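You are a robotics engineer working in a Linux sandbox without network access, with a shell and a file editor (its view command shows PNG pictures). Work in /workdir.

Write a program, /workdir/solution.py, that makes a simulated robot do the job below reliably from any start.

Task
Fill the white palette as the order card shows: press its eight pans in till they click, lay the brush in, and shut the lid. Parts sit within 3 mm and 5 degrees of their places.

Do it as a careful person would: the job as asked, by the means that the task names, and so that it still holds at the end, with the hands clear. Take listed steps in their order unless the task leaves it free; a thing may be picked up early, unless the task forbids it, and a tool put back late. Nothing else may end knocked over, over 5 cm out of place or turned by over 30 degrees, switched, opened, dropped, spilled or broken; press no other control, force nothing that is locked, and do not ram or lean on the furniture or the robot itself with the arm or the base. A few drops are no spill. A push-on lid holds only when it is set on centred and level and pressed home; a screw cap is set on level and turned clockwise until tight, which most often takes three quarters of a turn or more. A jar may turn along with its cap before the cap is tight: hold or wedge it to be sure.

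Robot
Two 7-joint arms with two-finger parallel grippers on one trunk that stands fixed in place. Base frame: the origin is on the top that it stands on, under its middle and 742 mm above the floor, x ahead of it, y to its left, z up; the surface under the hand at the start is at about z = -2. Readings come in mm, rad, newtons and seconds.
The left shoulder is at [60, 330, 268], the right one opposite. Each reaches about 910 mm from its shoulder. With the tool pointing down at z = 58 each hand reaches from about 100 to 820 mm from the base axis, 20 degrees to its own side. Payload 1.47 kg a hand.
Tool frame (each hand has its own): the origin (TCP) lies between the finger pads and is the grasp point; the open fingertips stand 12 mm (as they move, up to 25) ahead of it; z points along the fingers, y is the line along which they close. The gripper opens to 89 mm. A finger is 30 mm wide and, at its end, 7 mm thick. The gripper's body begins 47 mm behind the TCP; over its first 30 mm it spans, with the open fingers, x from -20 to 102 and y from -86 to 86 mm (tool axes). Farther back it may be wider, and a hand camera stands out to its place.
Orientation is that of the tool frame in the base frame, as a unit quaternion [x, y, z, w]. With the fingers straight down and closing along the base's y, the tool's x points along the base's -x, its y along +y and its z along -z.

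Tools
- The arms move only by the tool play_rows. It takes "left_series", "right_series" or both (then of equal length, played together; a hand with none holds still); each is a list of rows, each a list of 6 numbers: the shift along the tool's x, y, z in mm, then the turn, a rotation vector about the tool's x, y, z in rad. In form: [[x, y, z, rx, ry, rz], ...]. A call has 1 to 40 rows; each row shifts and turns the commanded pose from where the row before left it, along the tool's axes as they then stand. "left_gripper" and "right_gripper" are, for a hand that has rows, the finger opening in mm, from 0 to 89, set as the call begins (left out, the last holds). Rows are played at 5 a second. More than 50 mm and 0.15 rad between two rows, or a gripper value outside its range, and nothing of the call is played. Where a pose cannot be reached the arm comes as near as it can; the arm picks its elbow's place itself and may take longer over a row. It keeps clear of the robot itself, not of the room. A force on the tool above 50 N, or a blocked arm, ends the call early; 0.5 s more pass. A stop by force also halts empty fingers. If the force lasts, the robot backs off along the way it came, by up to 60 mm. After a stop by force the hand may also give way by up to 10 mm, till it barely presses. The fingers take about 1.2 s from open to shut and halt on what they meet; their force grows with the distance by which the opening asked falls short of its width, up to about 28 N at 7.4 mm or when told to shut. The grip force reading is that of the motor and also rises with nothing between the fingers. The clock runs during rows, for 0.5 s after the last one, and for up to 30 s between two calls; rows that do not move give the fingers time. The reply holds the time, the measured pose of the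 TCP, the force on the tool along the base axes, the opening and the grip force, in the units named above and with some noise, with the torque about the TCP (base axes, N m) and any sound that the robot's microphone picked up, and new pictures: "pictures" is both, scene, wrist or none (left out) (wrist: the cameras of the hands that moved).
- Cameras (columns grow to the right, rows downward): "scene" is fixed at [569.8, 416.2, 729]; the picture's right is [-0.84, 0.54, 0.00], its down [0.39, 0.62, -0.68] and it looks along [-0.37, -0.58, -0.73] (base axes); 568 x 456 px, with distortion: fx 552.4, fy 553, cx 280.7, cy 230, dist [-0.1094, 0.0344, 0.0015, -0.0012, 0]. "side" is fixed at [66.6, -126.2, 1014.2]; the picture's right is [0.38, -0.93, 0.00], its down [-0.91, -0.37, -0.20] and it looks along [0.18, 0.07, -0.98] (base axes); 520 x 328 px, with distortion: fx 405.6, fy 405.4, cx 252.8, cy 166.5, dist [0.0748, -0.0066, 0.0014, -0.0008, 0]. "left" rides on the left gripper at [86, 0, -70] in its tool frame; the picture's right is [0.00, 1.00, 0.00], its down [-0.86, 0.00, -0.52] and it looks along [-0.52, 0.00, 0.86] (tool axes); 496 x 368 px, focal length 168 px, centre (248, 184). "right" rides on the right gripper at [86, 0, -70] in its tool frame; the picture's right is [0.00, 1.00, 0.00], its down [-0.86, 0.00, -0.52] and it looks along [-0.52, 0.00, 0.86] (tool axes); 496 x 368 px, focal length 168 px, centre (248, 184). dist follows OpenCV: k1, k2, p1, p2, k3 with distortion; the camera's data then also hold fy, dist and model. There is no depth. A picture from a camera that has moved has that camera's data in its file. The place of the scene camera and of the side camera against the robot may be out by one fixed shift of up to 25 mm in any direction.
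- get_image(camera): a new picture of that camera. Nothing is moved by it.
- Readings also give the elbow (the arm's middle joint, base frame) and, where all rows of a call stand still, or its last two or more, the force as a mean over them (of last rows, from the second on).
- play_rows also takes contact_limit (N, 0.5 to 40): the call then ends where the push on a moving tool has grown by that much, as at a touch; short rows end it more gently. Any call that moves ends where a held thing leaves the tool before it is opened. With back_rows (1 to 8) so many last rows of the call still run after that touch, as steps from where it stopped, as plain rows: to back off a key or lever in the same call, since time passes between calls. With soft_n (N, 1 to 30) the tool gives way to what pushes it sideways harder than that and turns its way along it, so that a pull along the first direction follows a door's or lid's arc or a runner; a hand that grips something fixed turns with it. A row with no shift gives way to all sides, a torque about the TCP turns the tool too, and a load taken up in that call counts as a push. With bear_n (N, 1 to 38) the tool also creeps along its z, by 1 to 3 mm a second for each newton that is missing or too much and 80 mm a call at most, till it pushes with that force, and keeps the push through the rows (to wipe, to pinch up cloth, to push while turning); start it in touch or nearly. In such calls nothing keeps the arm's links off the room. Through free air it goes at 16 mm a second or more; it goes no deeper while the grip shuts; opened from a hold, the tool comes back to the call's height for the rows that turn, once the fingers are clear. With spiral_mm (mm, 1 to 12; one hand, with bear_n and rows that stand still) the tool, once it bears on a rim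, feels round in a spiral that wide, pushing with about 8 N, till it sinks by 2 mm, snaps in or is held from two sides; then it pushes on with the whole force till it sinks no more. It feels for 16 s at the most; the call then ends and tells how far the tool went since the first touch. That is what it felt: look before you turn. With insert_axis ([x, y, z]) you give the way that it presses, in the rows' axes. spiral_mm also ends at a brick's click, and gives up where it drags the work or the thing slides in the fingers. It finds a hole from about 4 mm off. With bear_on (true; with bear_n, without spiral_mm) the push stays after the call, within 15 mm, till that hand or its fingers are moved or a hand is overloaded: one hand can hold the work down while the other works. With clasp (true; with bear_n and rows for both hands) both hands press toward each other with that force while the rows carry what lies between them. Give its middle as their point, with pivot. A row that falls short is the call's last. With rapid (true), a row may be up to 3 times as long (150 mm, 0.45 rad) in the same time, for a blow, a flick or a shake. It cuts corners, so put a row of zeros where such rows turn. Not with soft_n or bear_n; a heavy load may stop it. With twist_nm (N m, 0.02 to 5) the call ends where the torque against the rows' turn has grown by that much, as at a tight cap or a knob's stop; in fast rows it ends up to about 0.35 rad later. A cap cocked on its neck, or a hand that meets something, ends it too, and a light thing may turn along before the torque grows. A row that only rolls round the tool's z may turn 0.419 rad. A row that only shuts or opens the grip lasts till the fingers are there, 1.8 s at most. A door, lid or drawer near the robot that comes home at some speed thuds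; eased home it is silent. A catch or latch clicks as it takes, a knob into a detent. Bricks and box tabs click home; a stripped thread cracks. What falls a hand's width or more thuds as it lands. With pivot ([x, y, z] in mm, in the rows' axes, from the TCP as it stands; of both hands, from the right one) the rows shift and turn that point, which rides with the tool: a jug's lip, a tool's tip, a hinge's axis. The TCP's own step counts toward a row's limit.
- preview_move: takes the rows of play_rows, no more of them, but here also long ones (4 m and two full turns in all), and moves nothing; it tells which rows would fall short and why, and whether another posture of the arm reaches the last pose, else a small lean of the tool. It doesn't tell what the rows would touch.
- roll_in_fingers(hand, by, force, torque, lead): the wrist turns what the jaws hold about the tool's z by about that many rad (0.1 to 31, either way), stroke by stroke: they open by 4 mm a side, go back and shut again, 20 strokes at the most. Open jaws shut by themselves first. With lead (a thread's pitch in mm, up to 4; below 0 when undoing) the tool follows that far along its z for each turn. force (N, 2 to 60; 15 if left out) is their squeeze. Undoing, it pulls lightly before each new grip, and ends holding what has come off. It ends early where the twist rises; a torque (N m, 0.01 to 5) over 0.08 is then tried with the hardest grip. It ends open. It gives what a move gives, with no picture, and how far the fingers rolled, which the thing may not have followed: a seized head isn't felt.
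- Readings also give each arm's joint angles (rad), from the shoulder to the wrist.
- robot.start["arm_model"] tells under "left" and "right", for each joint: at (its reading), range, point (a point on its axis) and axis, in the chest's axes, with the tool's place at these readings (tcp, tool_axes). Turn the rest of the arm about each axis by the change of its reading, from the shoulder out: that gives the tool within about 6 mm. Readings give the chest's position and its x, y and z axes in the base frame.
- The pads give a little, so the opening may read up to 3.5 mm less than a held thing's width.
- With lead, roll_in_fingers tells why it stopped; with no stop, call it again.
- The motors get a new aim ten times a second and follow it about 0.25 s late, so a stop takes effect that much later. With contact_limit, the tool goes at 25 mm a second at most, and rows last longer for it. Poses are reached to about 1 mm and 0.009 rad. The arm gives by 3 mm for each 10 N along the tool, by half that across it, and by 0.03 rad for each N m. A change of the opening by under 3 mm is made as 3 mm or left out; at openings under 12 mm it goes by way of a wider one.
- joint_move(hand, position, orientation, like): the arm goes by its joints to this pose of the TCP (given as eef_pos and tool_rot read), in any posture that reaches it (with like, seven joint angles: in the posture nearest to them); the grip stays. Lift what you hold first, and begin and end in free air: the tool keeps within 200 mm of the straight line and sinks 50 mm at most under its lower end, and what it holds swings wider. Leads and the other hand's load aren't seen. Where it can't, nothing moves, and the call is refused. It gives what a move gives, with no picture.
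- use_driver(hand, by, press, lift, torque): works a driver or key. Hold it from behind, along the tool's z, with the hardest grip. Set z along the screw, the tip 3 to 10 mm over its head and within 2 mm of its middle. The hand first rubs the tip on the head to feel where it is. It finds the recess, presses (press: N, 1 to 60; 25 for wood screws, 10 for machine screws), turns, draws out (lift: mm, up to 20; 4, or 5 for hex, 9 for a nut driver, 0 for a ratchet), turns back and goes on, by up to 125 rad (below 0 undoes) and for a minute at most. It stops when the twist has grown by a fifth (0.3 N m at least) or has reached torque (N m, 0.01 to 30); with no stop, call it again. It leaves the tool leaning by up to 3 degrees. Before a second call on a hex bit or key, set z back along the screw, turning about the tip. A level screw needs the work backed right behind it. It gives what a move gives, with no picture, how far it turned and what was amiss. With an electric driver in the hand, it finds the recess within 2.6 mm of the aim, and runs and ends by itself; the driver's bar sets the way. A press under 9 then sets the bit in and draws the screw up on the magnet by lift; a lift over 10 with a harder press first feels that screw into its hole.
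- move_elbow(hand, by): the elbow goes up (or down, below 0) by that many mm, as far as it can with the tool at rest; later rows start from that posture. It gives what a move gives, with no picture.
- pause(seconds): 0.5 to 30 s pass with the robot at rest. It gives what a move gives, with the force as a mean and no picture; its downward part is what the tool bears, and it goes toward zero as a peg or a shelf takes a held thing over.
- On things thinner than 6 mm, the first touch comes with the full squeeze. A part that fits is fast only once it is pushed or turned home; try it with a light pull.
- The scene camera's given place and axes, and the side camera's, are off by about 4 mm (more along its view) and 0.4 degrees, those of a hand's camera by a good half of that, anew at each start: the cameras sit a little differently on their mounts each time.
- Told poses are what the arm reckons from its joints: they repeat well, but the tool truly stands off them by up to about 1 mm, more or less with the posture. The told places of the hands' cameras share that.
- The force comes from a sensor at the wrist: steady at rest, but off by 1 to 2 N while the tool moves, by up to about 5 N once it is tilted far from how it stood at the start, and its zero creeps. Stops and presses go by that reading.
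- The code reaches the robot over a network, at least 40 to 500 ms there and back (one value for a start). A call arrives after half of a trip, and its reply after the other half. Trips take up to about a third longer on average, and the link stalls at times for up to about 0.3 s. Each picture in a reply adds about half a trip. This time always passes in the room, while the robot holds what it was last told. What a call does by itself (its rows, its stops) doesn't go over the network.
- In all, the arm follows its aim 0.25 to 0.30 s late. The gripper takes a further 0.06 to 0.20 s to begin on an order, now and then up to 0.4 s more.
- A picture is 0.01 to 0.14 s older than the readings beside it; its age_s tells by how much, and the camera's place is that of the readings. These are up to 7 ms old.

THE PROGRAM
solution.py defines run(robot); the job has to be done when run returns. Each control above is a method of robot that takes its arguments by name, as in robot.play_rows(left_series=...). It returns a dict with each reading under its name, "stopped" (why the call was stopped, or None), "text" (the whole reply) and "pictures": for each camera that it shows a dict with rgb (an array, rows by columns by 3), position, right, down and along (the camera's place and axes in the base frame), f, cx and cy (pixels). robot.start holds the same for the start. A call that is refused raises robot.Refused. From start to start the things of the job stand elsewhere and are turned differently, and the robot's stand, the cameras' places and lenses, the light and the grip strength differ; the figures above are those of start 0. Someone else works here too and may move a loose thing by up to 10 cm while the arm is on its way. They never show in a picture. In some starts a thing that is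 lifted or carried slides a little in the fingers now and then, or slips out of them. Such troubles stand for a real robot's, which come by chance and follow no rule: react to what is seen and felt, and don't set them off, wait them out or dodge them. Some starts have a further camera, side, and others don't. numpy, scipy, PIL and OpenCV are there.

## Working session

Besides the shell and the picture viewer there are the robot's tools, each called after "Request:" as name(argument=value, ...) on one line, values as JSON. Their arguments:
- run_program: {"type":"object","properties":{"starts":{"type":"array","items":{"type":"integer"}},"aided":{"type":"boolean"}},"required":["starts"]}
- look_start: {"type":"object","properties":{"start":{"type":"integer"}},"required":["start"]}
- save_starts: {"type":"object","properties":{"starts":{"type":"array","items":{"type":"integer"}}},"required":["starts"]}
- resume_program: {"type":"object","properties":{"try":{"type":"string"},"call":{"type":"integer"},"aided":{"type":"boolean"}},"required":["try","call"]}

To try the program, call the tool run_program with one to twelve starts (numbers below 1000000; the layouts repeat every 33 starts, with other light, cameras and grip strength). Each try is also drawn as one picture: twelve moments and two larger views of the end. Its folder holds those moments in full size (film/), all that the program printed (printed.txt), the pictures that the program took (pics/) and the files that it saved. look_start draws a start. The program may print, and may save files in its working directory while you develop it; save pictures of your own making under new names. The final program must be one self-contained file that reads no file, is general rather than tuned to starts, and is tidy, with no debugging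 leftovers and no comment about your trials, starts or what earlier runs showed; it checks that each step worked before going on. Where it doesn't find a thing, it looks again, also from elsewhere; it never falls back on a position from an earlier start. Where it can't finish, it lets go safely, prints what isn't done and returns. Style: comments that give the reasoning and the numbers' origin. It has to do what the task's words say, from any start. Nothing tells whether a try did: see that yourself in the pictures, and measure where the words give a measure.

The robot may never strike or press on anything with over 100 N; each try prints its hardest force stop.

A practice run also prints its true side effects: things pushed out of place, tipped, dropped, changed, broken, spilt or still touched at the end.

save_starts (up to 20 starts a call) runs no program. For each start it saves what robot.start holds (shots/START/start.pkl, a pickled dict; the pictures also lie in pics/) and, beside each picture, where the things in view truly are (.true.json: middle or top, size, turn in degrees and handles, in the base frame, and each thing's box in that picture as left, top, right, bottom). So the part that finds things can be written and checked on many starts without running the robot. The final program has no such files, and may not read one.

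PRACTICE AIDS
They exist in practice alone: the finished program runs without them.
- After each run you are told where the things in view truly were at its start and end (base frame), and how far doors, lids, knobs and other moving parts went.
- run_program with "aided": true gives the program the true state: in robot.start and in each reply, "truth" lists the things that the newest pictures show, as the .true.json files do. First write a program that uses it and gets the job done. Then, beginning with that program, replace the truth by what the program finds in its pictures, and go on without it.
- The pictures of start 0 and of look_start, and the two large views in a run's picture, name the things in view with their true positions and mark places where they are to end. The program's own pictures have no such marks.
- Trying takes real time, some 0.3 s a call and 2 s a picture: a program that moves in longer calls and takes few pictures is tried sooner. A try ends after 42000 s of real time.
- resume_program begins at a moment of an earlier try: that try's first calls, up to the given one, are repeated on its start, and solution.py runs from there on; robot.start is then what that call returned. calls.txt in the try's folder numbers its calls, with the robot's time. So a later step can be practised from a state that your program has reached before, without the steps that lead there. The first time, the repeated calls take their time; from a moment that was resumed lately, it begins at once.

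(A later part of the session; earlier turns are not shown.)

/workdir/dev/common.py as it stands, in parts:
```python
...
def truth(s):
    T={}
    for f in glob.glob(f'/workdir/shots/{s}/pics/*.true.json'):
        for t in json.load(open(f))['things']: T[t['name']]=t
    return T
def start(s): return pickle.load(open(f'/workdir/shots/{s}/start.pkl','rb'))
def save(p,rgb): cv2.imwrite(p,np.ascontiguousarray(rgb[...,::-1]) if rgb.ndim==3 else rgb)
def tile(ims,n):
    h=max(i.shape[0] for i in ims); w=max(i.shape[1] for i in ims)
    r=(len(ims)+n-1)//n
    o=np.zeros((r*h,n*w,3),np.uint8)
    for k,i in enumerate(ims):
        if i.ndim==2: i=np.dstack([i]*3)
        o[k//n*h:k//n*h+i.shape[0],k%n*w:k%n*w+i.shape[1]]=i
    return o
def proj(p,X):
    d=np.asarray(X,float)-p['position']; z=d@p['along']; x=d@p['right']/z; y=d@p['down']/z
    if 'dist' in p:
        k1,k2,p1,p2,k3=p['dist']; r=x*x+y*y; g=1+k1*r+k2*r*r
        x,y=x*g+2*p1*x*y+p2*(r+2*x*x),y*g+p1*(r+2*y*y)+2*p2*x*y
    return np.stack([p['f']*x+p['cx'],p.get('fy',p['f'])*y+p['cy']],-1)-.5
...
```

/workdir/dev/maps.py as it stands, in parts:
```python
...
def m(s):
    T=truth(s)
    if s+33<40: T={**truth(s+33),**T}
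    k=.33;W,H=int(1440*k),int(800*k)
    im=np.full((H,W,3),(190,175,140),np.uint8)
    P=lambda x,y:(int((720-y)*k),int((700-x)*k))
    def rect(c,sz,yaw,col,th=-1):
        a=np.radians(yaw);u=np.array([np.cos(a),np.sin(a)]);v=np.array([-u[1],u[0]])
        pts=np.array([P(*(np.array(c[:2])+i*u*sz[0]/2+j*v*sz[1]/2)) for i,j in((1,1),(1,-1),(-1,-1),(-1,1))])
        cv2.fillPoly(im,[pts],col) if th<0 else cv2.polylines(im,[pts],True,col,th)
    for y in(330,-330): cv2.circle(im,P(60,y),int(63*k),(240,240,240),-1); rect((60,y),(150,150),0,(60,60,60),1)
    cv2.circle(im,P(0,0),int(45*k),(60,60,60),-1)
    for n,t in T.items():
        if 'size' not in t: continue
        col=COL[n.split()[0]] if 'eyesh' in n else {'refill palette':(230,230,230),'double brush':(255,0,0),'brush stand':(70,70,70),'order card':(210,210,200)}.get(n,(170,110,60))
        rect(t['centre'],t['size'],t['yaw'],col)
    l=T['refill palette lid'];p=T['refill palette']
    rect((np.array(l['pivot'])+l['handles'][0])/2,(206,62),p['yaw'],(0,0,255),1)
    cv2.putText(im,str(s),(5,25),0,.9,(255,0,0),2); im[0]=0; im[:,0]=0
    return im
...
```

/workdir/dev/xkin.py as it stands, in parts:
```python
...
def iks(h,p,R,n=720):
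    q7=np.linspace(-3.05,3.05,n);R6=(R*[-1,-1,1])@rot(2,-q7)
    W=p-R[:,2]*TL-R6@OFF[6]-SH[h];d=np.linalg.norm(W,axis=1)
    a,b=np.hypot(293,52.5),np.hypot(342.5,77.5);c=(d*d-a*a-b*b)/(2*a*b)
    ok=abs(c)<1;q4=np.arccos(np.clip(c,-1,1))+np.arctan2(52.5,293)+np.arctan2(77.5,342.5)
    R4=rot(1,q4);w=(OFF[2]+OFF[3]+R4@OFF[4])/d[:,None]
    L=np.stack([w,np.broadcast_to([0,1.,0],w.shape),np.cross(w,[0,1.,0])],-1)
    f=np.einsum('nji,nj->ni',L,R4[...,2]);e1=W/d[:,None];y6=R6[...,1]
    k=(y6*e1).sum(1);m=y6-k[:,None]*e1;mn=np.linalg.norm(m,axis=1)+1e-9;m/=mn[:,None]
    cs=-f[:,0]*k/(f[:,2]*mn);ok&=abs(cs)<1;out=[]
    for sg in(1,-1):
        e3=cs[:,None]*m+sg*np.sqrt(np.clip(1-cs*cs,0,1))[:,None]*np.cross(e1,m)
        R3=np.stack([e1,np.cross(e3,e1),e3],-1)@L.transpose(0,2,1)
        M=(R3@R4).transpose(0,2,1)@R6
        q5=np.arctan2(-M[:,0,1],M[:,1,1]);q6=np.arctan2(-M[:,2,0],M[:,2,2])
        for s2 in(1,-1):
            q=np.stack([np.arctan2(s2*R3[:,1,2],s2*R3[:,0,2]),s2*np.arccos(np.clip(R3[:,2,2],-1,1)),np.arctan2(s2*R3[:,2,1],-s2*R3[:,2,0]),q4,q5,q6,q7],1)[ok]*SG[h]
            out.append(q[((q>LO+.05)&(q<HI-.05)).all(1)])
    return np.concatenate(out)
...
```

```bash
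mkdir -p /workdir/src && cd /workdir/src && cat > s0_head.py <<'E'
"""Fill the eyeshadow palette as the order card shows, lay the brush in and shut the lid.

Lengths are in mm, angles in rad and forces in N. The file has four parts:
geometry of the arms, motion planning, vision, and the job itself.
"""
import copy
import itertools

import cv2
import numpy as np
from scipy import ndimage
from scipy.optimize import least_squares, linear_sum_assignment
from scipy.sparse.csgraph import dijkstra
from scipy.spatial.transform import Rotation

# ---------------------------------------------------------------------------------------------
# Sizes of the parts, measured in close-up pictures and by touch. The palette's frame has its
# origin on the table under the middle of the deck, u along the row of wells, v toward the hinge.
# ---------------------------------------------------------------------------------------------
DECK = np.array([206., 92., 8.])
WELL = np.array([21., 35.])
WELL_U = np.arange(-84., 85., 24.)
WELL_V = -22.5
TROUGH = np.array([132., 39.5])
TROUGH_V = 22.5
HINGE = np.array([0., 47., 9.5])
LID_LENGTH, LID_THICKNESS = 93., 9.5
PAN = np.array([20., 34., 10.])
BRUSH = np.array([128., 12., 12.])
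CARD_WIDTH, CARD_LENGTH, CARD_SLOPE = 420., 300., np.radians(62)

UP = np.array([0., 0., 1.])
E
cat > s1_geom.py <<'E'


# =============================================================================================
# Geometry of the arms
# =============================================================================================
# From robot.start["arm_model"]: joints turn about z and y by turns, LINKS leads from each joint
# to the next, and the left arm is the right one's mirror image.
HANDS = ('left', 'right')
OTHER = {'left': 'right', 'right': 'left'}
SIDE = {'left': 1., 'right': -1.}
SHOULDER = {hand: np.array([60., 330. * SIDE[hand], 268.]) for hand in HANDS}
SENSE = {'left': np.array([-1., 1, -1, 1, -1, 1, -1]), 'right': np.ones(7)}
LINKS = np.array([[0, 0, 0], [0, 0, 0], [0, 0, 293], [52.5, 0, 0], [-77.5, 0, 342.5], [0, 0, 0],
                  [-76, 0, 97]])
TOOL_LENGTH = 149.8
JOINT_MIN = np.array([-3.054, -2.024, -3.054, -.052, -3.054, -1.658, -3.054])
JOINT_MAX = np.array([3.054, 2.059, 3.054, 3.159, 3.054, 3.106, 3.054])
# Rows that run the last joint into its stop make the elbow swing down, hence its wide margin.
JOINT_MARGIN = np.array([.1, .08, .1, .08, .1, .08, .22])


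def turn(axis, angle):
    """Rotation matrices about coordinate axis 0, 1 or 2."""
    angle = np.asarray(angle, float)
    R = np.zeros(angle.shape + (3, 3))
    i, j = (axis + 1) % 3, (axis + 2) % 3
    R[..., axis, axis] = 1
    R[..., i, i] = R[..., j, j] = np.cos(angle)
    R[..., j, i] = np.sin(angle)
    R[..., i, j] = -np.sin(angle)
    return R


def wrap(angle, period=2 * np.pi):
    return (angle + period / 2) % period - period / 2


def heading(vector):
    return np.arctan2(vector[1], vector[0])


def pointing_down(yaw, tilt=0.):
    """Tool axes with the camera's side toward yaw; a positive tilt leans the hand away from it."""
    return turn(2, yaw) @ np.diag([1., -1, -1]) @ turn(1, tilt)


def finger_reach(opening):
    """How far the fingertips stand ahead of the TCP: they swing on links 55 mm long."""
    return np.sqrt(55 ** 2 - (opening / 2 - 9) ** 2) - 29.7


def link_frames(hand, q):
    """Origins and axes of the seven links and, last, of the tool, for one posture or many."""
    q = np.asarray(q) * SENSE[hand]
    p, R, frames = SHOULDER[hand], np.broadcast_to(np.eye(3), q.shape[:-1] + (3, 3)), []
    for i in range(7):
        p = p + R @ LINKS[i]
        R = R @ turn(1 if i % 2 else 2, q[..., i])
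        frames.append((p, R))
    return frames + [(p + R[..., 2] * TOOL_LENGTH, R * [-1, -1, 1])]


def postures(hand, p, R, step=.03):
    """All postures that reach a pose, in closed form for each sampled angle of the last joint."""
    upright = wrap(heading(p - SHOULDER[hand]) - heading(R[:, 1]) - np.pi / 2)
    q7 = np.arange(-3., 3., step) + (upright + 3) % step
    R6 = (R * [-1, -1, 1]) @ turn(2, -q7)
    wrist = p - R[:, 2] * TOOL_LENGTH - R6 @ LINKS[6] - SHOULDER[hand]
    span = np.linalg.norm(wrist, axis=1, keepdims=True)
    # The distance from shoulder to wrist fixes the elbow's angle.
    upper, fore = LINKS[2] + LINKS[3], LINKS[4]
    bend = (span[:, 0] ** 2 - upper @ upper - fore @ fore) / (2 * np.sqrt(upper @ upper * fore @ fore))
    q4 = np.arccos(np.clip(bend, -1, 1)) + np.arctan2(upper[0], upper[2]) - np.arctan2(fore[0], fore[2])
    R4 = turn(1, q4)
    line = (upper + R4 @ fore) / span
    across = np.broadcast_to([0., 1, 0], line.shape)
    plane = np.stack([line, across, np.cross(line, across)], -1)
    # The arm's plane swivels about that line until the forearm is square to the sixth axis.
    forearm = np.einsum('nji,nj->ni', plane, R4[..., 2])
    e1 = wrist / span
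    along = (R6[..., 1] * e1).sum(1, keepdims=True)
    square = R6[..., 1] - along * e1
    size = np.linalg.norm(square, axis=1, keepdims=True) + 1e-9
    square /= size
    cosine = -forearm[:, :1] * along / (forearm[:, 2:] * size + 1e-12)
    valid = (abs(bend) < .99) & (abs(cosine[:, 0]) < 1)
    found = []
    for swivel in (1, -1):
        e3 = cosine * square + swivel * np.sqrt(np.clip(1 - cosine ** 2, 0, 1)) * np.cross(e1, square)
        R3 = np.stack([e1, np.cross(e3, e1), e3], -1) @ plane.transpose(0, 2, 1)
        W = (R3 @ R4).transpose(0, 2, 1) @ R6
        q5, q6 = np.arctan2(-W[:, 0, 1], W[:, 1, 1]), np.arctan2(-W[:, 2, 0], W[:, 2, 2])
        for s in (1, -1):
            q1, q3 = np.arctan2(s * R3[:, 1, 2], s * R3[:, 0, 2]), np.arctan2(s * R3[:, 2, 1], -s * R3[:, 2, 0])
            q2 = s * np.arccos(np.clip(R3[:, 2, 2], -1, 1))
            found.append(np.stack([q1, q2, q3, q4, q5, q6, q7], 1)[valid] * SENSE[hand])
    q = np.concatenate(found)
    return q[((q > JOINT_MIN + JOINT_MARGIN) & (q < JOINT_MAX - JOINT_MARGIN)).all(1)]


def strain(q):
    """How far a posture is from the plain one: elbow up and the whole arm in one upright plane."""
    return q[..., 2] ** 2 + .3 * q[..., 4] ** 2


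def plain_posture(hand, p, R):
    q = postures(hand, p, R)
    return q[np.argmin(strain(q))] if len(q) else None


def nearest_posture(hand, p, R, like):
    q = postures(hand, p, R, .015)
    return q[np.argmin(((q - like) ** 2).sum(1))] if len(q) else None


def capsule(a, b, radius):
    """Spheres (x, y, z, radius) along a line, close enough together to pass for a rod."""
    count = int(np.linalg.norm(np.subtract(b, a)) / (.8 * radius)) + 2
    return np.linspace([*a, radius], [*b, radius], count)


# The right arm's outline as (link, end, end, radius), fitted to pictures of the robot.
ARM_SHAPE = [(0, (0, 0, -225), (0, 0, 0), 49), (1, (0, 0, 0), (0, 76, 0), 48),
             (1, (0, 82, 0), (0, 72, 105), 40), (1, (0, 55, 110), (0, 0, 110), 45),
             (1, (0, 0, 140), (0, 0, 175), 45), (2, (0, 0, -88), (52.5, 0, 0), 45),
             (3, (0, -36, 0), (0, -70, 0), 44), (3, (0, -85, 0), (-77.5, -80, 100), 34),
             (3, (-77.5, -65, 100), (-77.5, 0, 100), 42), (4, (0, 0, -210), (0, 0, -150), 40),
             (4, (0, -15, -130), (0, -62, -70), 30), (4, (0, -62, -46), (0, -62, 0), 30),
             (4, (0, -52, 0), (0, -26, 0), 39), (5, (0, 0, 0), (-76, 0, -5), 40),
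             (5, (-76, 0, 25), (-76, 0, 85), 40)]
ARM_SPHERES = [np.concatenate([capsule(*rod) for k, *rod in ARM_SHAPE if k == link]) for link in range(6)]
ARM_ROOM = 7.  # kept round the links; the arm's own guard acts at about 5 mm


def hand_spheres(opening):
    """The gripper with its camera, in the tool frame. All but the fingers have 3 mm to spare."""
    y, z = opening / 2, finger_reach(opening)
    finger = [(x, y + 3.5, z - 3.5, 3.7) for x in (-12, -4, 4, 12)]
    finger += [(x, y + 6.5, z - back, 7.5) for x in (-8, 8) for back in (15, 27, 39)]
    finger += [(0, y + 13, z - 51, 17), (0, y + 27, z - 69, 20), (0, 40 + y / 2, -68, 20),
               (0, 28, -69, 25), (0, 14, -100, 40)]
    body = [(0, 0, -69, 25), (0, 0, -135, 42), (-39, 0, -98, 24), (-39, 0, -122, 24),
            (92, 0, -82, 29), (62, 0, -104, 18)]
    return np.concatenate([finger, np.multiply(finger, [1, -1, 1, 1]), body])


def placed(spheres, p, R):
    return p[..., None, :] + spheres[:, :3] @ np.swapaxes(R, -1, -2)


def arm_spheres(hand, q, tool):
    """Centres (posture, sphere, xyz) and radii of an arm and of the spheres on its tool."""
    frames = link_frames(hand, np.atleast_2d(q))
    mirror = [1, -SIDE[hand], 1, 1]
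    centres = [placed(spheres * mirror, *frame) for spheres, frame in zip(ARM_SPHERES, frames)]
    radii = [spheres[:, 3] for spheres in ARM_SPHERES]
    return np.concatenate(centres + [placed(tool, *frames[-1])], 1), np.concatenate(radii + [tool[:, 3]])
E
cd ../dev && cat > build.py <<'E'
import glob
def source(parts=None):
    fs=sorted(glob.glob('/workdir/src/s[0-9]*.py'))
    if parts is not None: fs=[f for f in fs if f.split('/')[-1][1] in parts]
    return ''.join(open(f).read() for f in fs)
def load(g,parts=None):
    for f in sorted(glob.glob('/workdir/src/s[0-9]*.py')):
        if parts is None or f.split('/')[-1][1] in parts: exec(compile(open(f).read(),f,'exec'),g)
E
cat > /tmp/a.py <<'E'
import sys; sys.path.insert(0,'/workdir/dev')
from common import *
import build,time; build.load(globals(),'01')
print([len(a) for a in ARM_SPHERES],len(hand_spheres(40)))
p=np.array([300,-100,40.]);R=pointing_down(1,.3)
t=time.time();q=postures('left',p,R);print(time.time()-t,len(q));F=link_frames('left',q)[-1];print(abs(F[0]-p).max(),abs(F[1]-R).max(),R[:,2])
for h in HANDS: print(plain_posture(h,p,pointing_down(1)).round(3))
L=[]
for s in range(40):
    d=start(s)
    for h in HANDS:
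        p=d['pictures']['scene'];X=np.array(d[h+'_eef_pos'])+[0,0,60];px=proj(p,X)
        if 60<px[0]<p['rgb'].shape[1]-60 and 60<px[1]<p['rgb'].shape[0]-60: L.append((-p['f']/((X-p['position'])@p['along']),s,h))
ims=[]
for k,s,h in sorted(L)[:8]:
    d=start(s);p=d['pictures']['scene']
    T=[t for t in json.load(open(f'/workdir/shots/{s}/pics/000_scene.true.json'))['things'] if 'eyesh' in t['name'] and 'box' in t]
    P=np.array([t['centre'] for t in T]);B=np.array([t['box'] for t in T]);B=(B[:,:2]+B[:,2:])/2-.5
    p['position']=p['position']-least_squares(lambda e:np.r_[(proj(p,P+e)-B).ravel(),e/30],[0,0,0]).x
    hs=hand_spheres(89);C,r=arm_spheres(h,d[h+'_joint angles'],hs);C=C[0,-len(hs):];r=r[-len(hs):]
    z=1.5/-k;c=proj(p,np.array(d[h+'_eef_pos'])+[0,0,60])
    M=np.array([[z,0,200-z*c[0]],[0,z,200-z*c[1]]]);im=cv2.warpAffine(p['rgb'],M,(400,400),flags=cv2.INTER_CUBIC);m=np.zeros((400,400),np.uint8)
    im=(255*(im/255.)**.6).astype(np.uint8)
    for X,rr in zip(C,r): cv2.circle(m,tuple((M@[*proj(p,X),1]).astype(int)),int(rr*p['f']*z/((X-p['position'])@p['along'])),1,-1)
    cv2.drawContours(im,cv2.findContours(m,cv2.RETR_LIST,cv2.CHAIN_APPROX_NONE)[0],-1,(255,0,0),1);ims.append(im)
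save('/workdir/tmp/a.png',tile(ims,4))
E
python3 /tmp/a.py
```

```text
[7, 13, 4, 11, 13, 7] 36
0.0007688999176025391 164
9.74924631691465e-07 2.2991010761863606e-09 [ 0.15967025  0.24867168 -0.95533649]
[ 1.062  0.372  0.     2.154 -0.     0.615  2.062]
[ 0.764 -0.044  0.     2.743  0.     0.443 -0.236]
```

View /workdir/tmp/a.png

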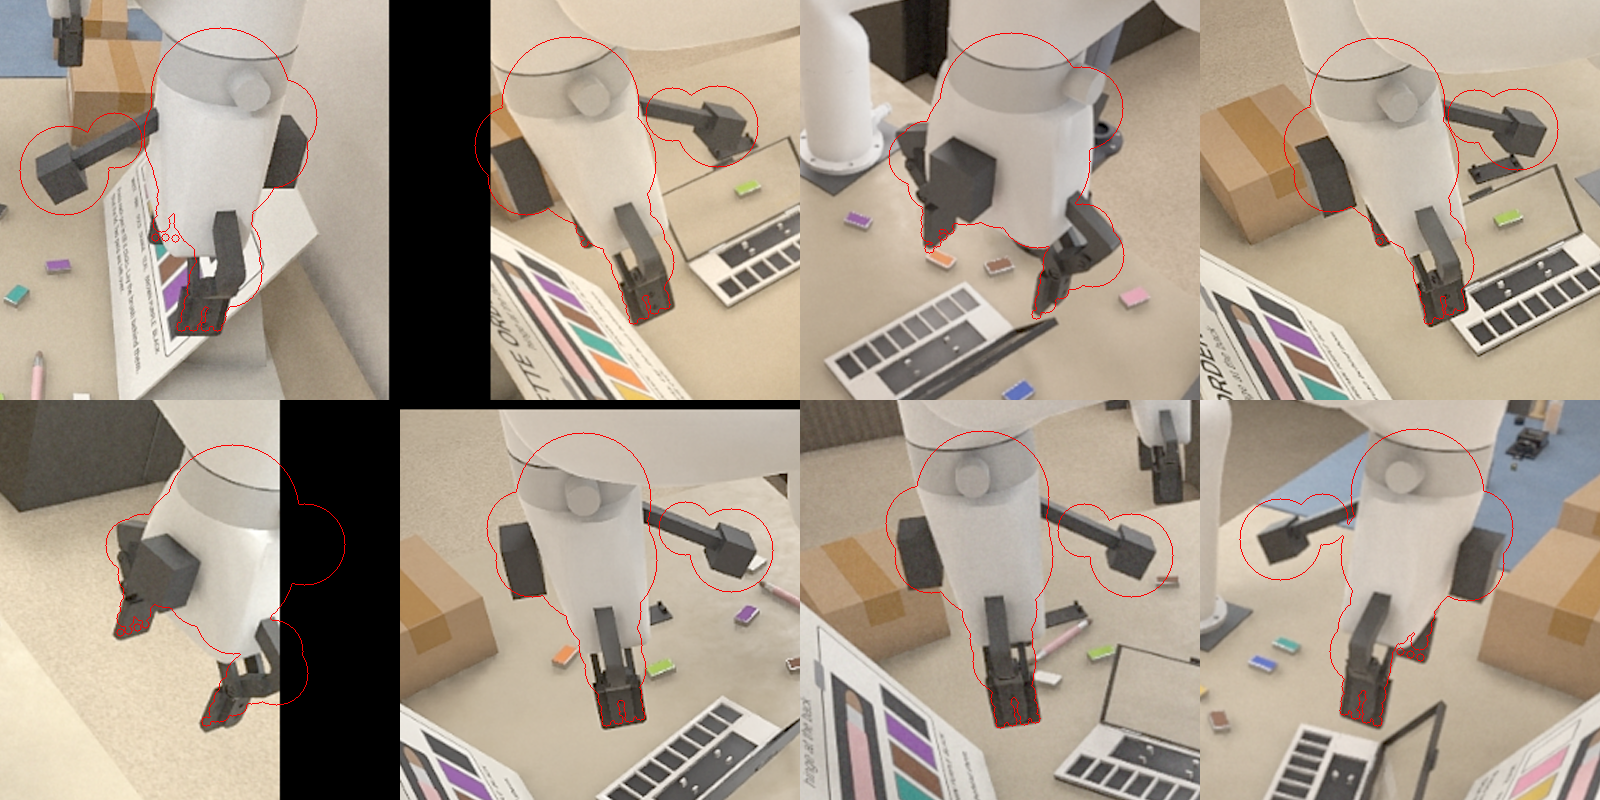

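```bash
cd /workdir/src && python3 - <<'E'
s=open('s1_geom.py').read()
s=s.replace("(0, 28, -69, 25), (0, 14, -100, 40)]","(0, 28, -69, 25), (0, 14, -100, 40), (0, 42, -135, 16)]")
s=s.replace("(-39, 0, -98, 24), (-39, 0, -122, 24)","(-42, 0, -95, 26), (-42, 0, -122, 26)")
open('s1_geom.py','w').write(s)
E
cat > s2_plan.py <<'E'


# =============================================================================================
# The room and the ways through it
# =============================================================================================
class Box:
    """A thing or an obstacle: its middle, axes and size. Rounding turns it into a cylinder."""

    def __init__(self, p, R, size, rounding=0.):
        self.p, self.R, self.size = np.array(p, float), np.array(R, float), np.array(size, float)
        self.rounding = rounding

    @property
    def yaw(self):
        return heading(self.R[:, 1]) - np.pi / 2

    def at(self, *local):
        return self.p + self.R @ np.array(local, float)

    def local(self, points):
        return (points - self.p) @ self.R

    def spheres(self):
        """Spheres that fill the box, in its own frame."""
        r = self.size.min() / 2
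        ticks = [np.linspace(r - side / 2, side / 2 - r, int(np.ceil(side / r / 2))) for side in self.size]
        return np.array([(*centre, r) for centre in itertools.product(*ticks)])


def box_distance(points, boxes):
    """Distance from each point to the nearest of the boxes, negative inside."""
    nearest = np.full(points.shape[:-1], np.inf)
    for box in boxes:
        x, y, z = np.moveaxis(abs(box.local(points)) - box.size / 2 + [box.rounding, box.rounding, 0], -1, 0)
        flat = np.hypot(x.clip(0), y.clip(0)) + np.maximum(x, y).clip(None, 0) - box.rounding
        nearest = np.minimum(nearest, np.hypot(flat.clip(0), z.clip(0)) + np.maximum(flat, z).clip(None, 0))
    return nearest


def sphere_gap(a, radii_a, b, radii_b):
    """Smallest gap between two sets of spheres, for each posture."""
    squared = (a * a).sum(-1)[..., None] + (b * b).sum(-1)[..., None, :] - 2 * a @ np.swapaxes(b, -1, -2)
    return (np.sqrt(squared.clip(0)) - radii_a[:, None] - radii_b).min((-1, -2))


# The robot's fixed parts: the camera mast (foot, neck, plate, leaning pole), then each arm's
# flange and the sockets behind it.
STAND = [Box((0, 0, 25), np.eye(3), (114, 114, 54), 57), Box((0, 0, 75), np.eye(3), (96, 96, 56), 48),
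         Box((-25, 0, 109), np.eye(3), (192, 58, 22)), Box((-69, 0, 370), turn(1, -.23), (44, 44, 520), 10)]
STAND += [Box((60, 330 * side, 6), np.eye(3), (128, 128, 24), 64) for side in (1, -1)]
STAND += [Box((2, 330 * side, 55), np.eye(3), (44, 70, 60)) for side in (1, -1)]


class Room:
    """What is known about the table and the things on it."""

    def __init__(self):
        self.table = -5.  # a first guess, as the robot stands on the table; vision and touch refine it
        self.things = {}  # the loose things by name
        self.palette = None
        self.lid_angle = None
        self.fixed = []  # the card, the cartons and whatever else must stay untouched
        self.posture = {}

    def changed(self, **changes):
        """A copy for trying out a plan."""
        room = copy.copy(self)
        room.things, room.posture = dict(self.things), dict(self.posture)
        vars(room).update(changes)
        return room

    def lid(self):
        R = self.palette.R @ turn(0, -self.lid_angle)
        length = LID_LENGTH + 6  # with its tab
        return Box(self.palette.at(*HINGE) + R @ [0, -length / 2, LID_THICKNESS / 2], R,
                   (DECK[0], length, LID_THICKNESS))

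    def obstacles(self, ignore=()):
        named = dict(self.things)
        if self.palette is not None:
            named['deck'] = Box(self.palette.at(0, 0, 8), self.palette.R, (*DECK[:2], 16))  # with its pans
            named['lid'] = self.lid()
        return STAND + self.fixed + [box for name, box in named.items() if name not in ignore]

    def clearance(self, hand, q, tool, ignore=()):
        """The least room round the arm in each posture. Ignoring 'table' lets the fingers touch it."""
        centres, radii = arm_spheres(hand, q, tool)
        ends = np.cumsum([len(spheres) for spheres in ARM_SPHERES])
        radii[:ends[-1]] += ARM_ROOM
        gap = sphere_gap(centres[:, ends[3] + 3:], radii[ends[3] + 3:] - ARM_ROOM,
                         centres[:, :ends[1]], radii[:ends[1]])
        centres, radii = centres[:, ends[0]:], radii[ends[0]:]
        other = OTHER[hand]
        gap = np.minimum(gap, sphere_gap(centres, radii, *arm_spheres(other, self.posture[other], hand_spheres(89))))
        above = centres[..., 2] - self.table
        if 'table' in ignore:
            above[:, radii < 10] = np.inf
        return np.minimum(gap, (np.minimum(above, box_distance(centres, self.obstacles(ignore))) - radii).min(1))


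def best_posture(room, hand, p, R, tool, ignore=(), wanted=12.):
    """The plainest posture for a pose that leaves room round the arm, with its cost, or None."""
    q = postures(hand, p, R)
    q = q[np.argsort(strain(q))]
    q = q[strain(q) < 3]
    if not len(q):
        return None
    # What the hand itself runs into, no posture can mend.
    most = (box_distance(placed(tool, p, R), room.obstacles(ignore)) - tool[:, 3]).min()
    if most < 0:
        return None
    gap = room.clearance(hand, q[:1], tool, ignore)
    if gap[0] < min(wanted, most - .01):
        q = q[::len(q) // 16 + 1]
        gap = room.clearance(hand, q, tool, ignore)
    cost = strain(q[:len(gap)]) + 2 * (1 - gap / wanted).clip(0) ** 2 + 1e3 * (gap < 0)
    best = np.argmin(cost)
    return (q[best], cost[best]) if gap[best] >= 0 else None


def follow(room, hand, q, R, points, tool, ignore=()):
    """The last posture of a straight move through the points, or None if it can't be made."""
    path = [q]
    for p in points:
        q = nearest_posture(hand, p, R, q)
        if q is None or abs(q - path[-1])[3:].max() > .6:
            return None
        path.append(q)
    return q if room.clearance(hand, np.array(path), tool, ignore).min() >= 0 else None


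def between(hand, a, b):
    """Postures on the joints' straight way from a to b, some 15 mm apart at the tool."""
    p = link_frames(hand, np.linspace(a, b, 9))[-1][0]
    length = np.linalg.norm(np.diff(p, axis=0), axis=1).sum() + 110 * abs(b - a).max()
    return np.linspace(a, b, int(length / 15) + 3)


def find_way(room, hand, goal, tool, spare=18., ignore=()):
    """Postures that lead to the goal round all obstacles, or None: a lazily checked roadmap."""
    start = room.posture[hand]
    ends = np.array([start, goal])
    end_p, end_R = link_frames(hand, ends)[-1]
    end_gap = room.clearance(hand, ends, tool, ignore)

    def free(q):
        # Next to either end there need be no more room than there is at that end.
        away = np.linalg.norm(link_frames(hand, q)[-1][0][:, None] - end_p, axis=2)
        need = np.minimum((end_gap - 3 + .04 * away).min(1), spare)
        return room.clearance(hand, q, tool, ignore) >= np.maximum(need, min(end_gap.min() - 1, 0))

    if free(between(hand, start, goal)).all():
        return [goal]
    nodes = [start, goal]
    for (q, p, R), rise in itertools.product(zip(ends, end_p, end_R), (25, 60, 110, 180)):
        nodes += [nearest_posture(hand, p + rise * UP, R, q), nearest_posture(hand, p - rise * R[:, 2], R, q)]
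    nodes = [q for q in nodes if q is not None]
    rng, blocked, clear = np.random.default_rng(0), set(), set()
    bearings = [heading(p - SHOULDER[hand]) for p in end_p]
    for widen in (.2, .5, 1., 1.):
        for _ in range(30):
            bearing = rng.uniform(min(bearings) - widen, max(bearings) + widen)
            p = SHOULDER[hand] + turn(2, bearing)[:, 0] * rng.uniform(190, 560)
            p[2] = end_p[:, 2].min() + rng.uniform(0, 350 * widen)
            q = plain_posture(hand, p, pointing_down(bearing))
            if q is not None:
                q[6] = rng.choice([start[6], goal[6], rng.uniform(*sorted(ends[:, 6]))])
                nodes += [q] if free(q[None])[0] else []
        q = np.array(nodes)
        p = link_frames(hand, q)[-1][0] * [1, 1, 2]  # climbing counts double, so loads stay low
        length = np.linalg.norm(p[:, None] - p, axis=2) + 100 * abs(q[:, None] - q).max(2) + 100
        for _ in range(150):
            for i, j in blocked:
                length[i, j] = length[j, i] = 0
            before = dijkstra(length, indices=1, return_predecessors=True)[1]
            if before[0] < 0:
                break
            way = [0]
            while way[-1] != 1:
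                way.append(before[way[-1]])
            for leg in zip(way, way[1:]):
                if leg not in clear and not free(between(hand, q[leg[0]], q[leg[1]])).all():
                    blocked.add(leg)
                    break
                clear.add(leg)
            else:
                return list(q[way[1:]])
    return None


def parked(hand, hump):
    """An idle arm, upright and folded outward; hump turns its bulging shoulder away from the middle."""
    q = np.array([hump, 0, -np.pi / 2 - hump, 2.0, 0, 1.14, 0])
    return q * SENSE[hand]


# The bulge points outward, backward or forward; at 0 it would face the other arm.
HUMPS = (-2.9, 1.3, -1.57)


class Reach:
    """A way to bring one hand to a pose: straight in from a point above, where it can look first."""

    def __init__(self, hand, p, R, opening, above, posture, cost, other):
        self.hand, self.p, self.R, self.opening = hand, p, R, opening
        self.above, self.posture, self.cost, self.other = above, posture, cost, other


def plan_reach(room, hand, p, R, opening, ignore=(), back=40.):
    """How a hand can get to a pose, if need be with the other arm parked anew; None if it can't."""
    tool, ignore, other = hand_spheres(opening), ('table', *ignore), OTHER[hand]
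    if (box_distance(placed(tool, p, R), room.obstacles(ignore)) < tool[:, 3]).any():
        return None
    best = None
    for extra, idle in [(0, room.posture[other])] + [(.3, parked(other, hump)) for hump in HUMPS]:
        if best is not None and best.cost < extra + .1:
            break
        trial = room.changed(posture={**room.posture, other: idle})
        found = best_posture(trial, hand, p, R, tool, ignore)
        if found is None or (best is not None and best.cost <= found[1] + extra):
            continue
        for way, far in itertools.product((-R[:, 2], UP), (back, .6 * back)):
            q = follow(trial, hand, found[0], R, p + np.outer([.25, .5, .75, 1], far * way), tool, ignore)
            if q is not None:
                best = Reach(hand, p, R, opening, p + far * way, q, found[1] + extra + .5 * (far < back), idle)
                break
    return best


TIP_GAP = 3.  # the fingertips stay this far above a pan's bottom, since it sinks 2 mm into its well


class Grip:
    """How a hand holds a thing: quarter turns about the vertical, the tool's tilt, a shift lengthwise."""

    def __init__(self, quarter, tilt=0., shift=0.):
        self.quarter, self.tilt, self.shift = quarter, tilt, shift
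        self.plain = quarter % 2 == 0 and not tilt and not shift

    def width(self, thing):
        return abs(pointing_down(thing.yaw + self.quarter * np.pi / 2)[:, 1] @ thing.R) @ thing.size

    def pose(self, thing):
        R = pointing_down(thing.yaw + self.quarter * np.pi / 2, self.tilt)
        reach = finger_reach(self.width(thing))
        # Tilted fingers hold with their low corner, so that part of the pad goes to the middle.
        p = thing.at(self.shift, 0, 0) - R @ [-10 * np.sin(2 * self.tilt), 0, reach - 4]
        bottom = thing.p[2] - abs(thing.R[2]) @ thing.size / 2
        p[2] = bottom + (1 if self.tilt else TIP_GAP) + reach * np.cos(self.tilt) + 15 * abs(np.sin(self.tilt))
        return p, R


def plan_grips(room, name, plain):
    """The ways to take a thing, best first, as (cost, grip, reach)."""
    thing = room.things[name]
    quarters, shifts = ((0, 2), (0, 22, -22)) if name == 'brush' else (range(4), (0,))
    found = []
    for tilts in [(0,)] if plain else [(0, .25, -.25), (.45, -.45), (.65, -.62, .8)]:
        for quarter, tilt, shift, hand in itertools.product(quarters, tilts, shifts, HANDS):
            grip = Grip(quarter, tilt, shift)
            if plain and not grip.plain:
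                continue
            for extra, play in ((0, 14), (.7, 8)):
                reach = plan_reach(room, hand, *grip.pose(thing), grip.width(thing) + play, (name,))
                if reach is not None:
                    found.append((reach.cost + extra + 2 * abs(tilt) + abs(shift) / 20, grip, reach))
                    break
        if any(cost < 2 for cost, _, _ in found):
            break
    return sorted(found, key=lambda option: option[0])
E
cd ../dev && cat > troom.py <<'E'
def room_from_truth(T,room=None):
    room=room or Room()
    l=T['refill palette lid'];pal=T['refill palette'];room.table=z=float(l['pivot'][2]-9.5)
    ax=np.array(l['axis'],float);a=np.radians(pal['yaw']);a+=wrap(heading(ax)-a,np.pi)
    R=turn(2,a);room.palette=Box(np.array(l['pivot'])-R@HINGE,R,DECK);room.lid_angle=np.radians(l['now']) if not isinstance(l['now'],str) else np.radians(float(l['now'].split()[0]))
    room.fixed=[]
    for n,t in T.items():
        if 'size' not in t: continue
        R=turn(2,np.radians(t['yaw']))
        if 'eyesh' in n: room.things[n.split()[0]]=Box(t['centre'],R,PAN)
        elif n=='double brush': room.things['brush']=Box(t['centre'],R,BRUSH)
        elif n=='order card':
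            F=R@turn(0,CARD_SLOPE);o=np.array([*t['centre'][:2],z])-96.5*R[:,1]
            room.fixed.append(Box(o+F@[0,150,-75],F,(420,300,150)))
        elif 'palette' not in n or 'carton' in n: room.fixed.append(Box(t['centre'],R,t['size']))
    return room
E
cat > feas.py <<'E'
from common import *
import build,time; build.load(globals(),'012'); exec(open('troom.py').read())
print(truth(0)['refill palette lid'],truth(0)['double brush'],truth(0)['pink eyeshadow pan'],link_frames('right',parked('right',-2.9))[-1][0])
for s in range(33):
    T=truth(s)
    if s+33<40: T={**truth(s+33),**T}
    room=room_from_truth(T);room.posture={h:parked(h,HUMPS[0]) for h in HANDS};t0=time.time()
    o=[]
    for u,v,sz,zz in [(u,WELL_V,PAN,11) for u in WELL_U]+[(0,TROUGH_V,BRUSH,10)]:
        th=Box(room.palette.at(u,v,zz),room.palette.R,sz)
        r=[(h,k,plan_reach(room,h,*Grip(k).pose(th),sz[1]+7,('deck',))) for h in HANDS for k in(0,2)]
        o.append(''.join((h[0].upper() if k else h[0]) for h,k,x in r if x) or '---')
    print(s,' '.join(o),end=' | ')
    for n in room.things:
        if n in('blue','green'): continue
        g=plan_grips(room,n,True)
        if g:
            if g[0][0]>1.2: print(n,'plain %.1f;'%g[0][0],end=' ')
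            continue
        for la in(125.8,100,80,60,45):
            g=plan_grips(room.changed(lid_angle=np.radians(la)),n,False)
            if g and g[0][0]<2.5: break
        print(n,'lid%d'%la if la<125 else '',*(['%s q%d t%.2f s%d c%.1f;'%(g[0][2].hand[0],g[0][1].quarter,g[0][1].tilt,g[0][1].shift,g[0][0])] if g else ['NONE;']),end=' ')
    print('%.1fs'%(time.time()-t0))
E
python3 feas.py
```

```text
{'name': 'refill palette lid', 'centre': [295.0, -309.0, 41.0], 'handles': [[297.0, -338.0, 81.0]], 'moves': 'turns', 'axis': [1.0, 0.07, 0.0], 'pivot': [292.0, -275.0, 8.0], 'now': 125.8, 'shut_open': [0.0, 135.0], 'box': [0, 0, 121, 102]} {'name': 'double brush', 'centre': [52.0, -118.0, 4.0], 'size': [128.0, 12.0, 12.0], 'yaw': 77.0, 'tilt': 0, 'foot_top_z': [-2.0, 10.0]} {'name': 'pink eyeshadow pan', 'centre': [88.0, -3.0, 3.0], 'size': [20.0, 34.0, 10.0], 'yaw': 3.0, 'tilt': 0, 'foot_top_z': [-2.0, 8.0]} [  60.         -802.57871887  242.26161369]
0 lLrR lLrR lLr lLrR lLrR lLrR lLrR lL lLrR | pink  l q0 t-0.62 s0 c2.1; purple plain 1.2; black plain 2.6; 1.2s
1 lLr lLr lLrR lLrR lLrR lLrR lLrR lLrR lLrR | white plain 3.5; pink  l q0 t-0.45 s0 c1.5; orange  l q3 t-0.62 s0 c1.3; 2.8s
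2 lLrR lLrR lLrR lLrR lLrR lL lL lL lLrR | white lid80 l q1 t-0.62 s0 c2.5; purple lid100 l q0 t0.25 s0 c0.8; black  l q0 t0.80 s0 c2.5; 2.8s
3 lLrR lL lLrR lLrR lLrR lLrR lLrR lLrR lLrR | gold plain 2.7; teal  l q2 t-0.25 s0 c0.5; brown  l q3 t-0.45 s0 c1.1; 2.5s
4 lLrR lLrR lLrR lLrR lLrR lLrR lL lLrR lLrR | brush plain 2.4; white plain 3.1; teal  l q2 t-0.25 s0 c1.5; purple plain 4.4; 1.3s
5 lL lL lL lL lL lLrR lLrR lLrR lLrR | brush lid45 r q2 t-0.62 s0 c2.7; white plain 2.7; orange lid100 l q1 t-0.25 s0 c1.1; purple plain 2.9; black  l q3 t0.80 s0 c2.0; 8.7s
6 lL lL lL lL lL lL lL lL lL | pink lid100 l q0 t-0.45 s0 c1.0; gold  l q1 t-0.25 s0 c0.7; purple plain 2.7; black plain 3.9; 1.6s
7 --- l l lL lL lL lL lL lL | white plain 1.8; pink  l q3 t-0.25 s0 c0.5; gold plain 2.5; orange  l q3 t0.00 s0 c0.0; 2.3s
8 lL lLrR lLrR lLrR lLrR lLrR lL lL lLrR | gold plain 2.8; teal  l q1 t-0.25 s0 c0.7; purple  l q2 t-0.25 s0 c1.7; 1.4s
9 R l lL lL lL lL lL lL lL | brush  l q2 t0.65 s0 c1.5; gold  l q0 t-0.25 s0 c0.5; orange  l q1 t0.25 s0 c0.5; 5.0s
10 l lL lL lLrR lLrR lLrR lLrR lLrR lL | brush plain 2.9; pink  l q0 t0.25 s0 c0.7; gold  l q1 t0.00 s0 c0.0; brown  l q3 t-0.45 s0 c1.0; black  l q3 t0.00 s0 c0.0; 2.5s
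11 lL lL lL lLrR lL lLrR lL lLrR lL | white  l q3 t-0.45 s0 c1.1; pink plain 3.0; gold plain 2.9; teal plain 2.7; black plain 2.8; 1.3s
12 lL lL lLrR lLrR lLrR lLrR lLrR lLrR lLrR | brush  r q2 t0.25 s0 c1.0; white  l q3 t0.00 s0 c0.1; gold plain 1.3; orange lid100 l q1 t-0.25 s0 c1.7; 3.4s
13 lL lL lL lLr lLr lLr lLr lL lLr | brown  l q1 t-0.25 s0 c1.7; purple plain 2.8; black lid100 l q3 t-0.25 s0 c1.6; 1.5s
14 lLrR lLrR lLrR lLrR lLR lLrR lLR lLrR lLrR | brush  r q0 t-0.62 s0 c1.3; gold  l q3 t0.00 s0 c0.3; teal  l q3 t0.25 s0 c0.9; brown  l q1 t-0.25 s0 c0.5; purple  r q3 t-0.62 s0 c1.4; black plain 1.8; 6.5s
15 lLR lL lL lL lL lL lL lL lL | teal  l q0 t-0.25 s0 c0.5; 1.8s
16 lLR lL lLR lLR lLrR lLrR lLrR lLrR lLR | white  l q2 t-0.45 s0 c1.5; gold plain 2.9; teal plain 2.8; brown plain 2.1; 1.5s
17 lL lL lL lL lL lLr lL lL lL | teal lid60 l q0 t-0.62 s0 c1.7; brown  l q0 t-0.45 s0 c1.6; purple  l q3 t-0.25 s0 c0.6; 4.4s
18 --- --- lL lL lL lL lL lL lL | white  l q1 t0.25 s0 c0.5; pink plain 2.4; gold plain 2.9; purple  l q2 t-0.45 s0 c1.3; 1.4s
19 R lLR lLrR lL lLrR lL lL lL lLr | gold plain 3.0; 1.4s
20 lL lL lL lL lL lL LR R lL | white lid45 l q3 t0.80 s0 c2.8; pink  l q3 t-0.25 s0 c0.5; gold plain 2.9; purple  l q2 t0.65 s0 c1.6; black lid45 l q0 t0.65 s0 c4.3; 4.4s
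21 l l lL lL lL lL lL lL lL | pink plain 2.5; gold  l q1 t0.25 s0 c0.6; orange  l q1 t0.45 s0 c2.5; black  l q2 t0.25 s0 c0.6; 1.5s
22 lL lL lL lL lL lL lL lL lL | pink plain 2.6; orange  l q1 t0.25 s0 c0.5; teal lid100 l q1 t0.45 s0 c2.3; brown lid45 l q0 t0.80 s0 c3.5; black lid80 l q0 t-0.25 s0 c1.8; 8.1s
23 lL lL lL lL lLR lL lL lL lL | gold  l q3 t0.25 s0 c0.5; teal plain 2.4; 1.9s
24 l lL lL lL lLR lL lL lLR lL | pink plain 2.6; gold plain 2.4; brown  l q3 t0.00 s0 c0.3; black  l q3 t-0.25 s0 c0.5; 1.4s
25 lLrR lL lLrR lL lL lL lL lL lL | pink plain 5.0; brown  l q2 t0.25 s0 c0.5; purple  l q3 t-0.45 s0 c1.0; 1.3s
26 lL lL lL lL lL lL lL lL lL | white  l q1 t0.65 s0 c1.6; gold plain 2.9; black  l q2 t-0.25 s0 c0.5; 2.1s
27 lL lL lL lL lL lL lL lL lL | white plain 2.5; gold plain 1.5; orange plain 2.4; brown  l q0 t0.25 s0 c0.5; black  l q3 t-0.25 s0 c0.5; 1.3s
28 lL lL lL lL lL lL lL lL lL | pink  l q3 t-0.25 s0 c0.5; purple lid100 l q2 t0.80 s0 c1.9; black plain 2.9; 2.1s
29 lLrR lLrR lL lLrR lLrR lLrR lLrR lLr lLrR | brush plain 2.9; white  l q3 t0.00 s0 c0.0; orange  l q1 t-0.25 s0 c0.5; brown lid100 l q2 t-0.25 s0 c1.1; purple plain 1.9; 2.8s
30 lLrR lLrR lLrR lLR lLrR lLrR lLrR lL lLrR | white plain 2.6; pink  l q3 t-0.25 s0 c0.5; gold  l q2 t0.45 s0 c1.0; black lid100 l q3 t0.80 s0 c2.3; 2.6s
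31 lLrR lLrR lLrR lLrR lLrR lLrR lLrR lLrR lLrR | brush plain 1.6; white  l q0 t-0.25 s0 c0.5; gold plain 2.9; orange  r q3 t-0.62 s0 c1.5; brown  r q1 t0.80 s0 c2.4; purple lid100 l q2 t-0.25 s0 c0.5; black  l q0 t-0.25 s0 c0.6; 3.4s
32 lLrR lLrR lLrR lLrR lL lLrR lLrR lLrR lLrR | white  r q0 t-0.25 s0 c0.5; orange lid45 r q2 t-0.62 s0 c3.9; teal  l q3 t-0.45 s0 c1.0; brown plain 3.6; 4.9s
```

```bash
cd /workdir/dev && cat > /tmp/a.py <<'E'
import sys; sys.path.insert(0,'/workdir/dev')
from common import *
import build,time; build.load(globals(),'012'); exec(open('troom.py').read())
np.set_printoptions(precision=2,suppress=True,linewidth=200)
room=Room();room.posture={h:parked(h,HUMPS[0]) for h in HANDS}
for r in range(160,760,30):
    p=SHOULDER['right']*[1,1,0]+[r,0,30];q=plain_posture('right',p,pointing_down(0))
    print(r,q,q is not None and room.clearance('right',q,hand_spheres(40),('table',)))
d=start(0)
print(link_frames('right',d['right_joint angles'])[-1][0],d['right_eef_pos'])
E
python3 /tmp/a.py
```

```text
160 [ 1.68 -0.8  -1.31  2.99  1.96 -0.84 -1.65] [26.96]
190 [ 1.81 -1.24 -1.48  2.92  1.73 -1.27 -1.56] [26.96]
220 [ 0.61 -0.51 -0.89  3.08 -0.8   0.55  0.51] [-5.56]
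250 [-0.   -0.27  0.    3.02  0.    0.39 -0.  ] [-52.05]
280 [-0.   -0.16  0.    2.92  0.    0.38 -0.  ] [-55.07]
310 [-0.   -0.07  0.    2.82  0.    0.39 -0.  ] [-56.66]
340 [ 0.    0.01 -0.    2.72  0.    0.41 -0.  ] [-57.02]
370 [ 0.    0.09 -0.    2.61  0.    0.43 -0.  ] [-56.38]
400 [ 0.    0.17 -0.    2.51  0.    0.47 -0.  ] [-54.94]
430 [ 0.    0.24 -0.    2.4   0.    0.5  -0.  ] [-52.92]
460 [ 0.    0.32 -0.    2.28  0.    0.54 -0.  ] [-50.46]
490 [ 0.    0.39 -0.    2.17  0.    0.59 -0.  ] [-47.66]
520 [ 0.    0.46 -0.    2.04  0.    0.64 -0.  ] [-44.57]
550 [ 0.    0.54 -0.    1.91  0.    0.69 -0.  ] [-41.2]
580 [ 0.    0.63 -0.    1.77  0.    0.75 -0.  ] [-37.54]
610 [ 0.    0.71 -0.    1.61  0.    0.82 -0.  ] [-33.52]
640 [ 0.    0.81 -0.    1.44  0.    0.89 -0.  ] [-30.27]
670 [ 0.    0.93 -0.    1.23  0.    0.98 -0.  ] [-27.51]
700 [ 0.    1.08 -0.    0.96  0.    1.11 -0.  ] [-24.3]
730 None False
[ 390.63 -531.4   236.1 ] [390.2, -531.0, 235.9]
```

```bash
cd /workdir/dev && cat >> /tmp/a.py <<'E'
q=plain_posture('right',np.array([400,-330,30.]),pointing_down(0))
C,r=arm_spheres('right',q,hand_spheres(40));C=C[0]
D=np.linalg.norm(C[38:,None]-C[:20],axis=2)-r[38:,None]-r[:20];print(D.min(),np.unravel_index(D.argmin(),D.shape))
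for b in STAND: d=box_distance(C[7:],[b])-r[7:];print(d.min(),d.argmin()+7)
print((C[:,2]-r).round(0)); print(C[:55:3])
E
python3 /tmp/a.py | tail -32
```

```text
[ 390.63 -531.4   236.1 ] [390.2, -531.0, 235.9]
136.1698933621825 (np.int64(0), np.int64(18))
249.09946478251248 9
221.42516504049541 9
221.3120866207085 9
200.3156757549732 9
528.9748694700662 9
202.0 7
531.8154878924811 9
138.50737250843463 7
[ -6.  32.  69. 106. 144. 182. 219. 220. 220. 220. 228. 254. 280. 307. 333. 333. 333. 333. 363. 398. 428. 457. 486. 515. 516. 516. 526. 514. 502. 490. 477. 465. 457. 457. 457. 429. 402. 374. 366.
 352. 339. 325. 311. 289. 268. 247. 238. 238. 237. 238. 240. 242. 212. 182. 152.   6.   6.   6.   6.  13.  25.  37.  13.  25.  37.  40.  55.  78.  74.  90. 149.   6.   6.   6.   6.  13.  25.  37.
  13.  25.  37.  40.  55.  78.  74.  90. 149.  74. 123.  99. 126.  83. 116.]
[[  60.   -330.     43.  ]
 [  60.   -330.    155.5 ]
 [  60.   -330.    268.  ]
 [  60.   -254.    268.  ]
 [  60.75 -253.    320.49]
 [  61.57 -275.    377.99]
 [  62.   -330.    407.99]
 [  80.84 -330.    502.06]
 [ 116.67 -366.    560.22]
 [ 138.85 -414.    548.04]
 [ 205.38 -411.    511.48]
 [ 227.55 -362.5   499.29]
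 [ 252.41 -330.    441.95]
 [ 278.26 -356.75  382.31]
 [ 296.16 -392.    341.03]
 [ 324.   -392.    276.8 ]
 [ 324.   -330.    276.8 ]
 [ 400.   -330.    281.8 ]
 [ 400.   -330.    191.8 ]]
```

```bash
cd /workdir/dev && cat >> /tmp/a.py <<'E'
print('---')
C,r=arm_spheres('right',q,hand_spheres(40))
print(sphere_gap(C[:,38:],r[38:],C[:,:20],r[:20]))
B,rb=arm_spheres('left',room.posture['left'],hand_spheres(89));print(room.posture)
print(sphere_gap(C[:,7:],r[7:],B,rb), (np.linalg.norm(C[0,7:,None]-B[0],axis=2)-r[7:,None]-rb).min())
a=C[0,7:];b=B[0];print(abs(a@b.T-np.einsum('ik,jk->ij',a,b)).max(),np.__version__)
print(box_distance(C[:,7:],STAND).min(), room.clearance('right',q,hand_spheres(40),('table',)))
E
python3 /tmp/a.py | sed -n '/---/,$p'
```

```text
---
[136.17]
{'left': array([ 2.9 ,  0.  , -1.33,  2.  , -0.  ,  1.14, -0.  ]), 'right': array([-2.9 ,  0.  ,  1.33,  2.  ,  0.  ,  1.14,  0.  ])}
[-50.02] -50.024979572014885
5.820766091346741e-11 2.3.5
186.50737250843463 [-57.02]
```

```bash
cd /workdir/dev && cat >> /tmp/a.py <<'E'
print('+++')
D=(np.linalg.norm(C[0,7:,None]-B[0],axis=2)-r[7:,None]-rb);i,j=np.unravel_index(D.argmin(),D.shape);print(i,j,C[0,7+i],B[0,j]);print(B[0,::6])
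E
python3 /tmp/a.py | sed -n '/+++/,$p'
```

```text
+++
5 91 [  60.75 -253.    320.49] [  60.   -234.45  324.41]
[[  60.    330.     43.  ]
 [  60.    330.    268.  ]
 [  41.58  404.76  320.5 ]
 [  60.    330.    408.  ]
 [  96.    277.5   561.  ]
 [ 141.    178.96  584.08]
 [  60.     97.49  563.85]
 [ 122.     -2.53  518.07]
 [  60.    -66.19  488.94]
 [  60.   -142.32  404.06]
 [   9.   -134.56  256.94]
 [ -11.5  -142.49  298.95]
 [ 108.   -138.59  233.45]
 [ 111.   -150.57  244.97]
 [  88.   -142.47  311.26]
 [  60.   -100.38  364.19]]
```

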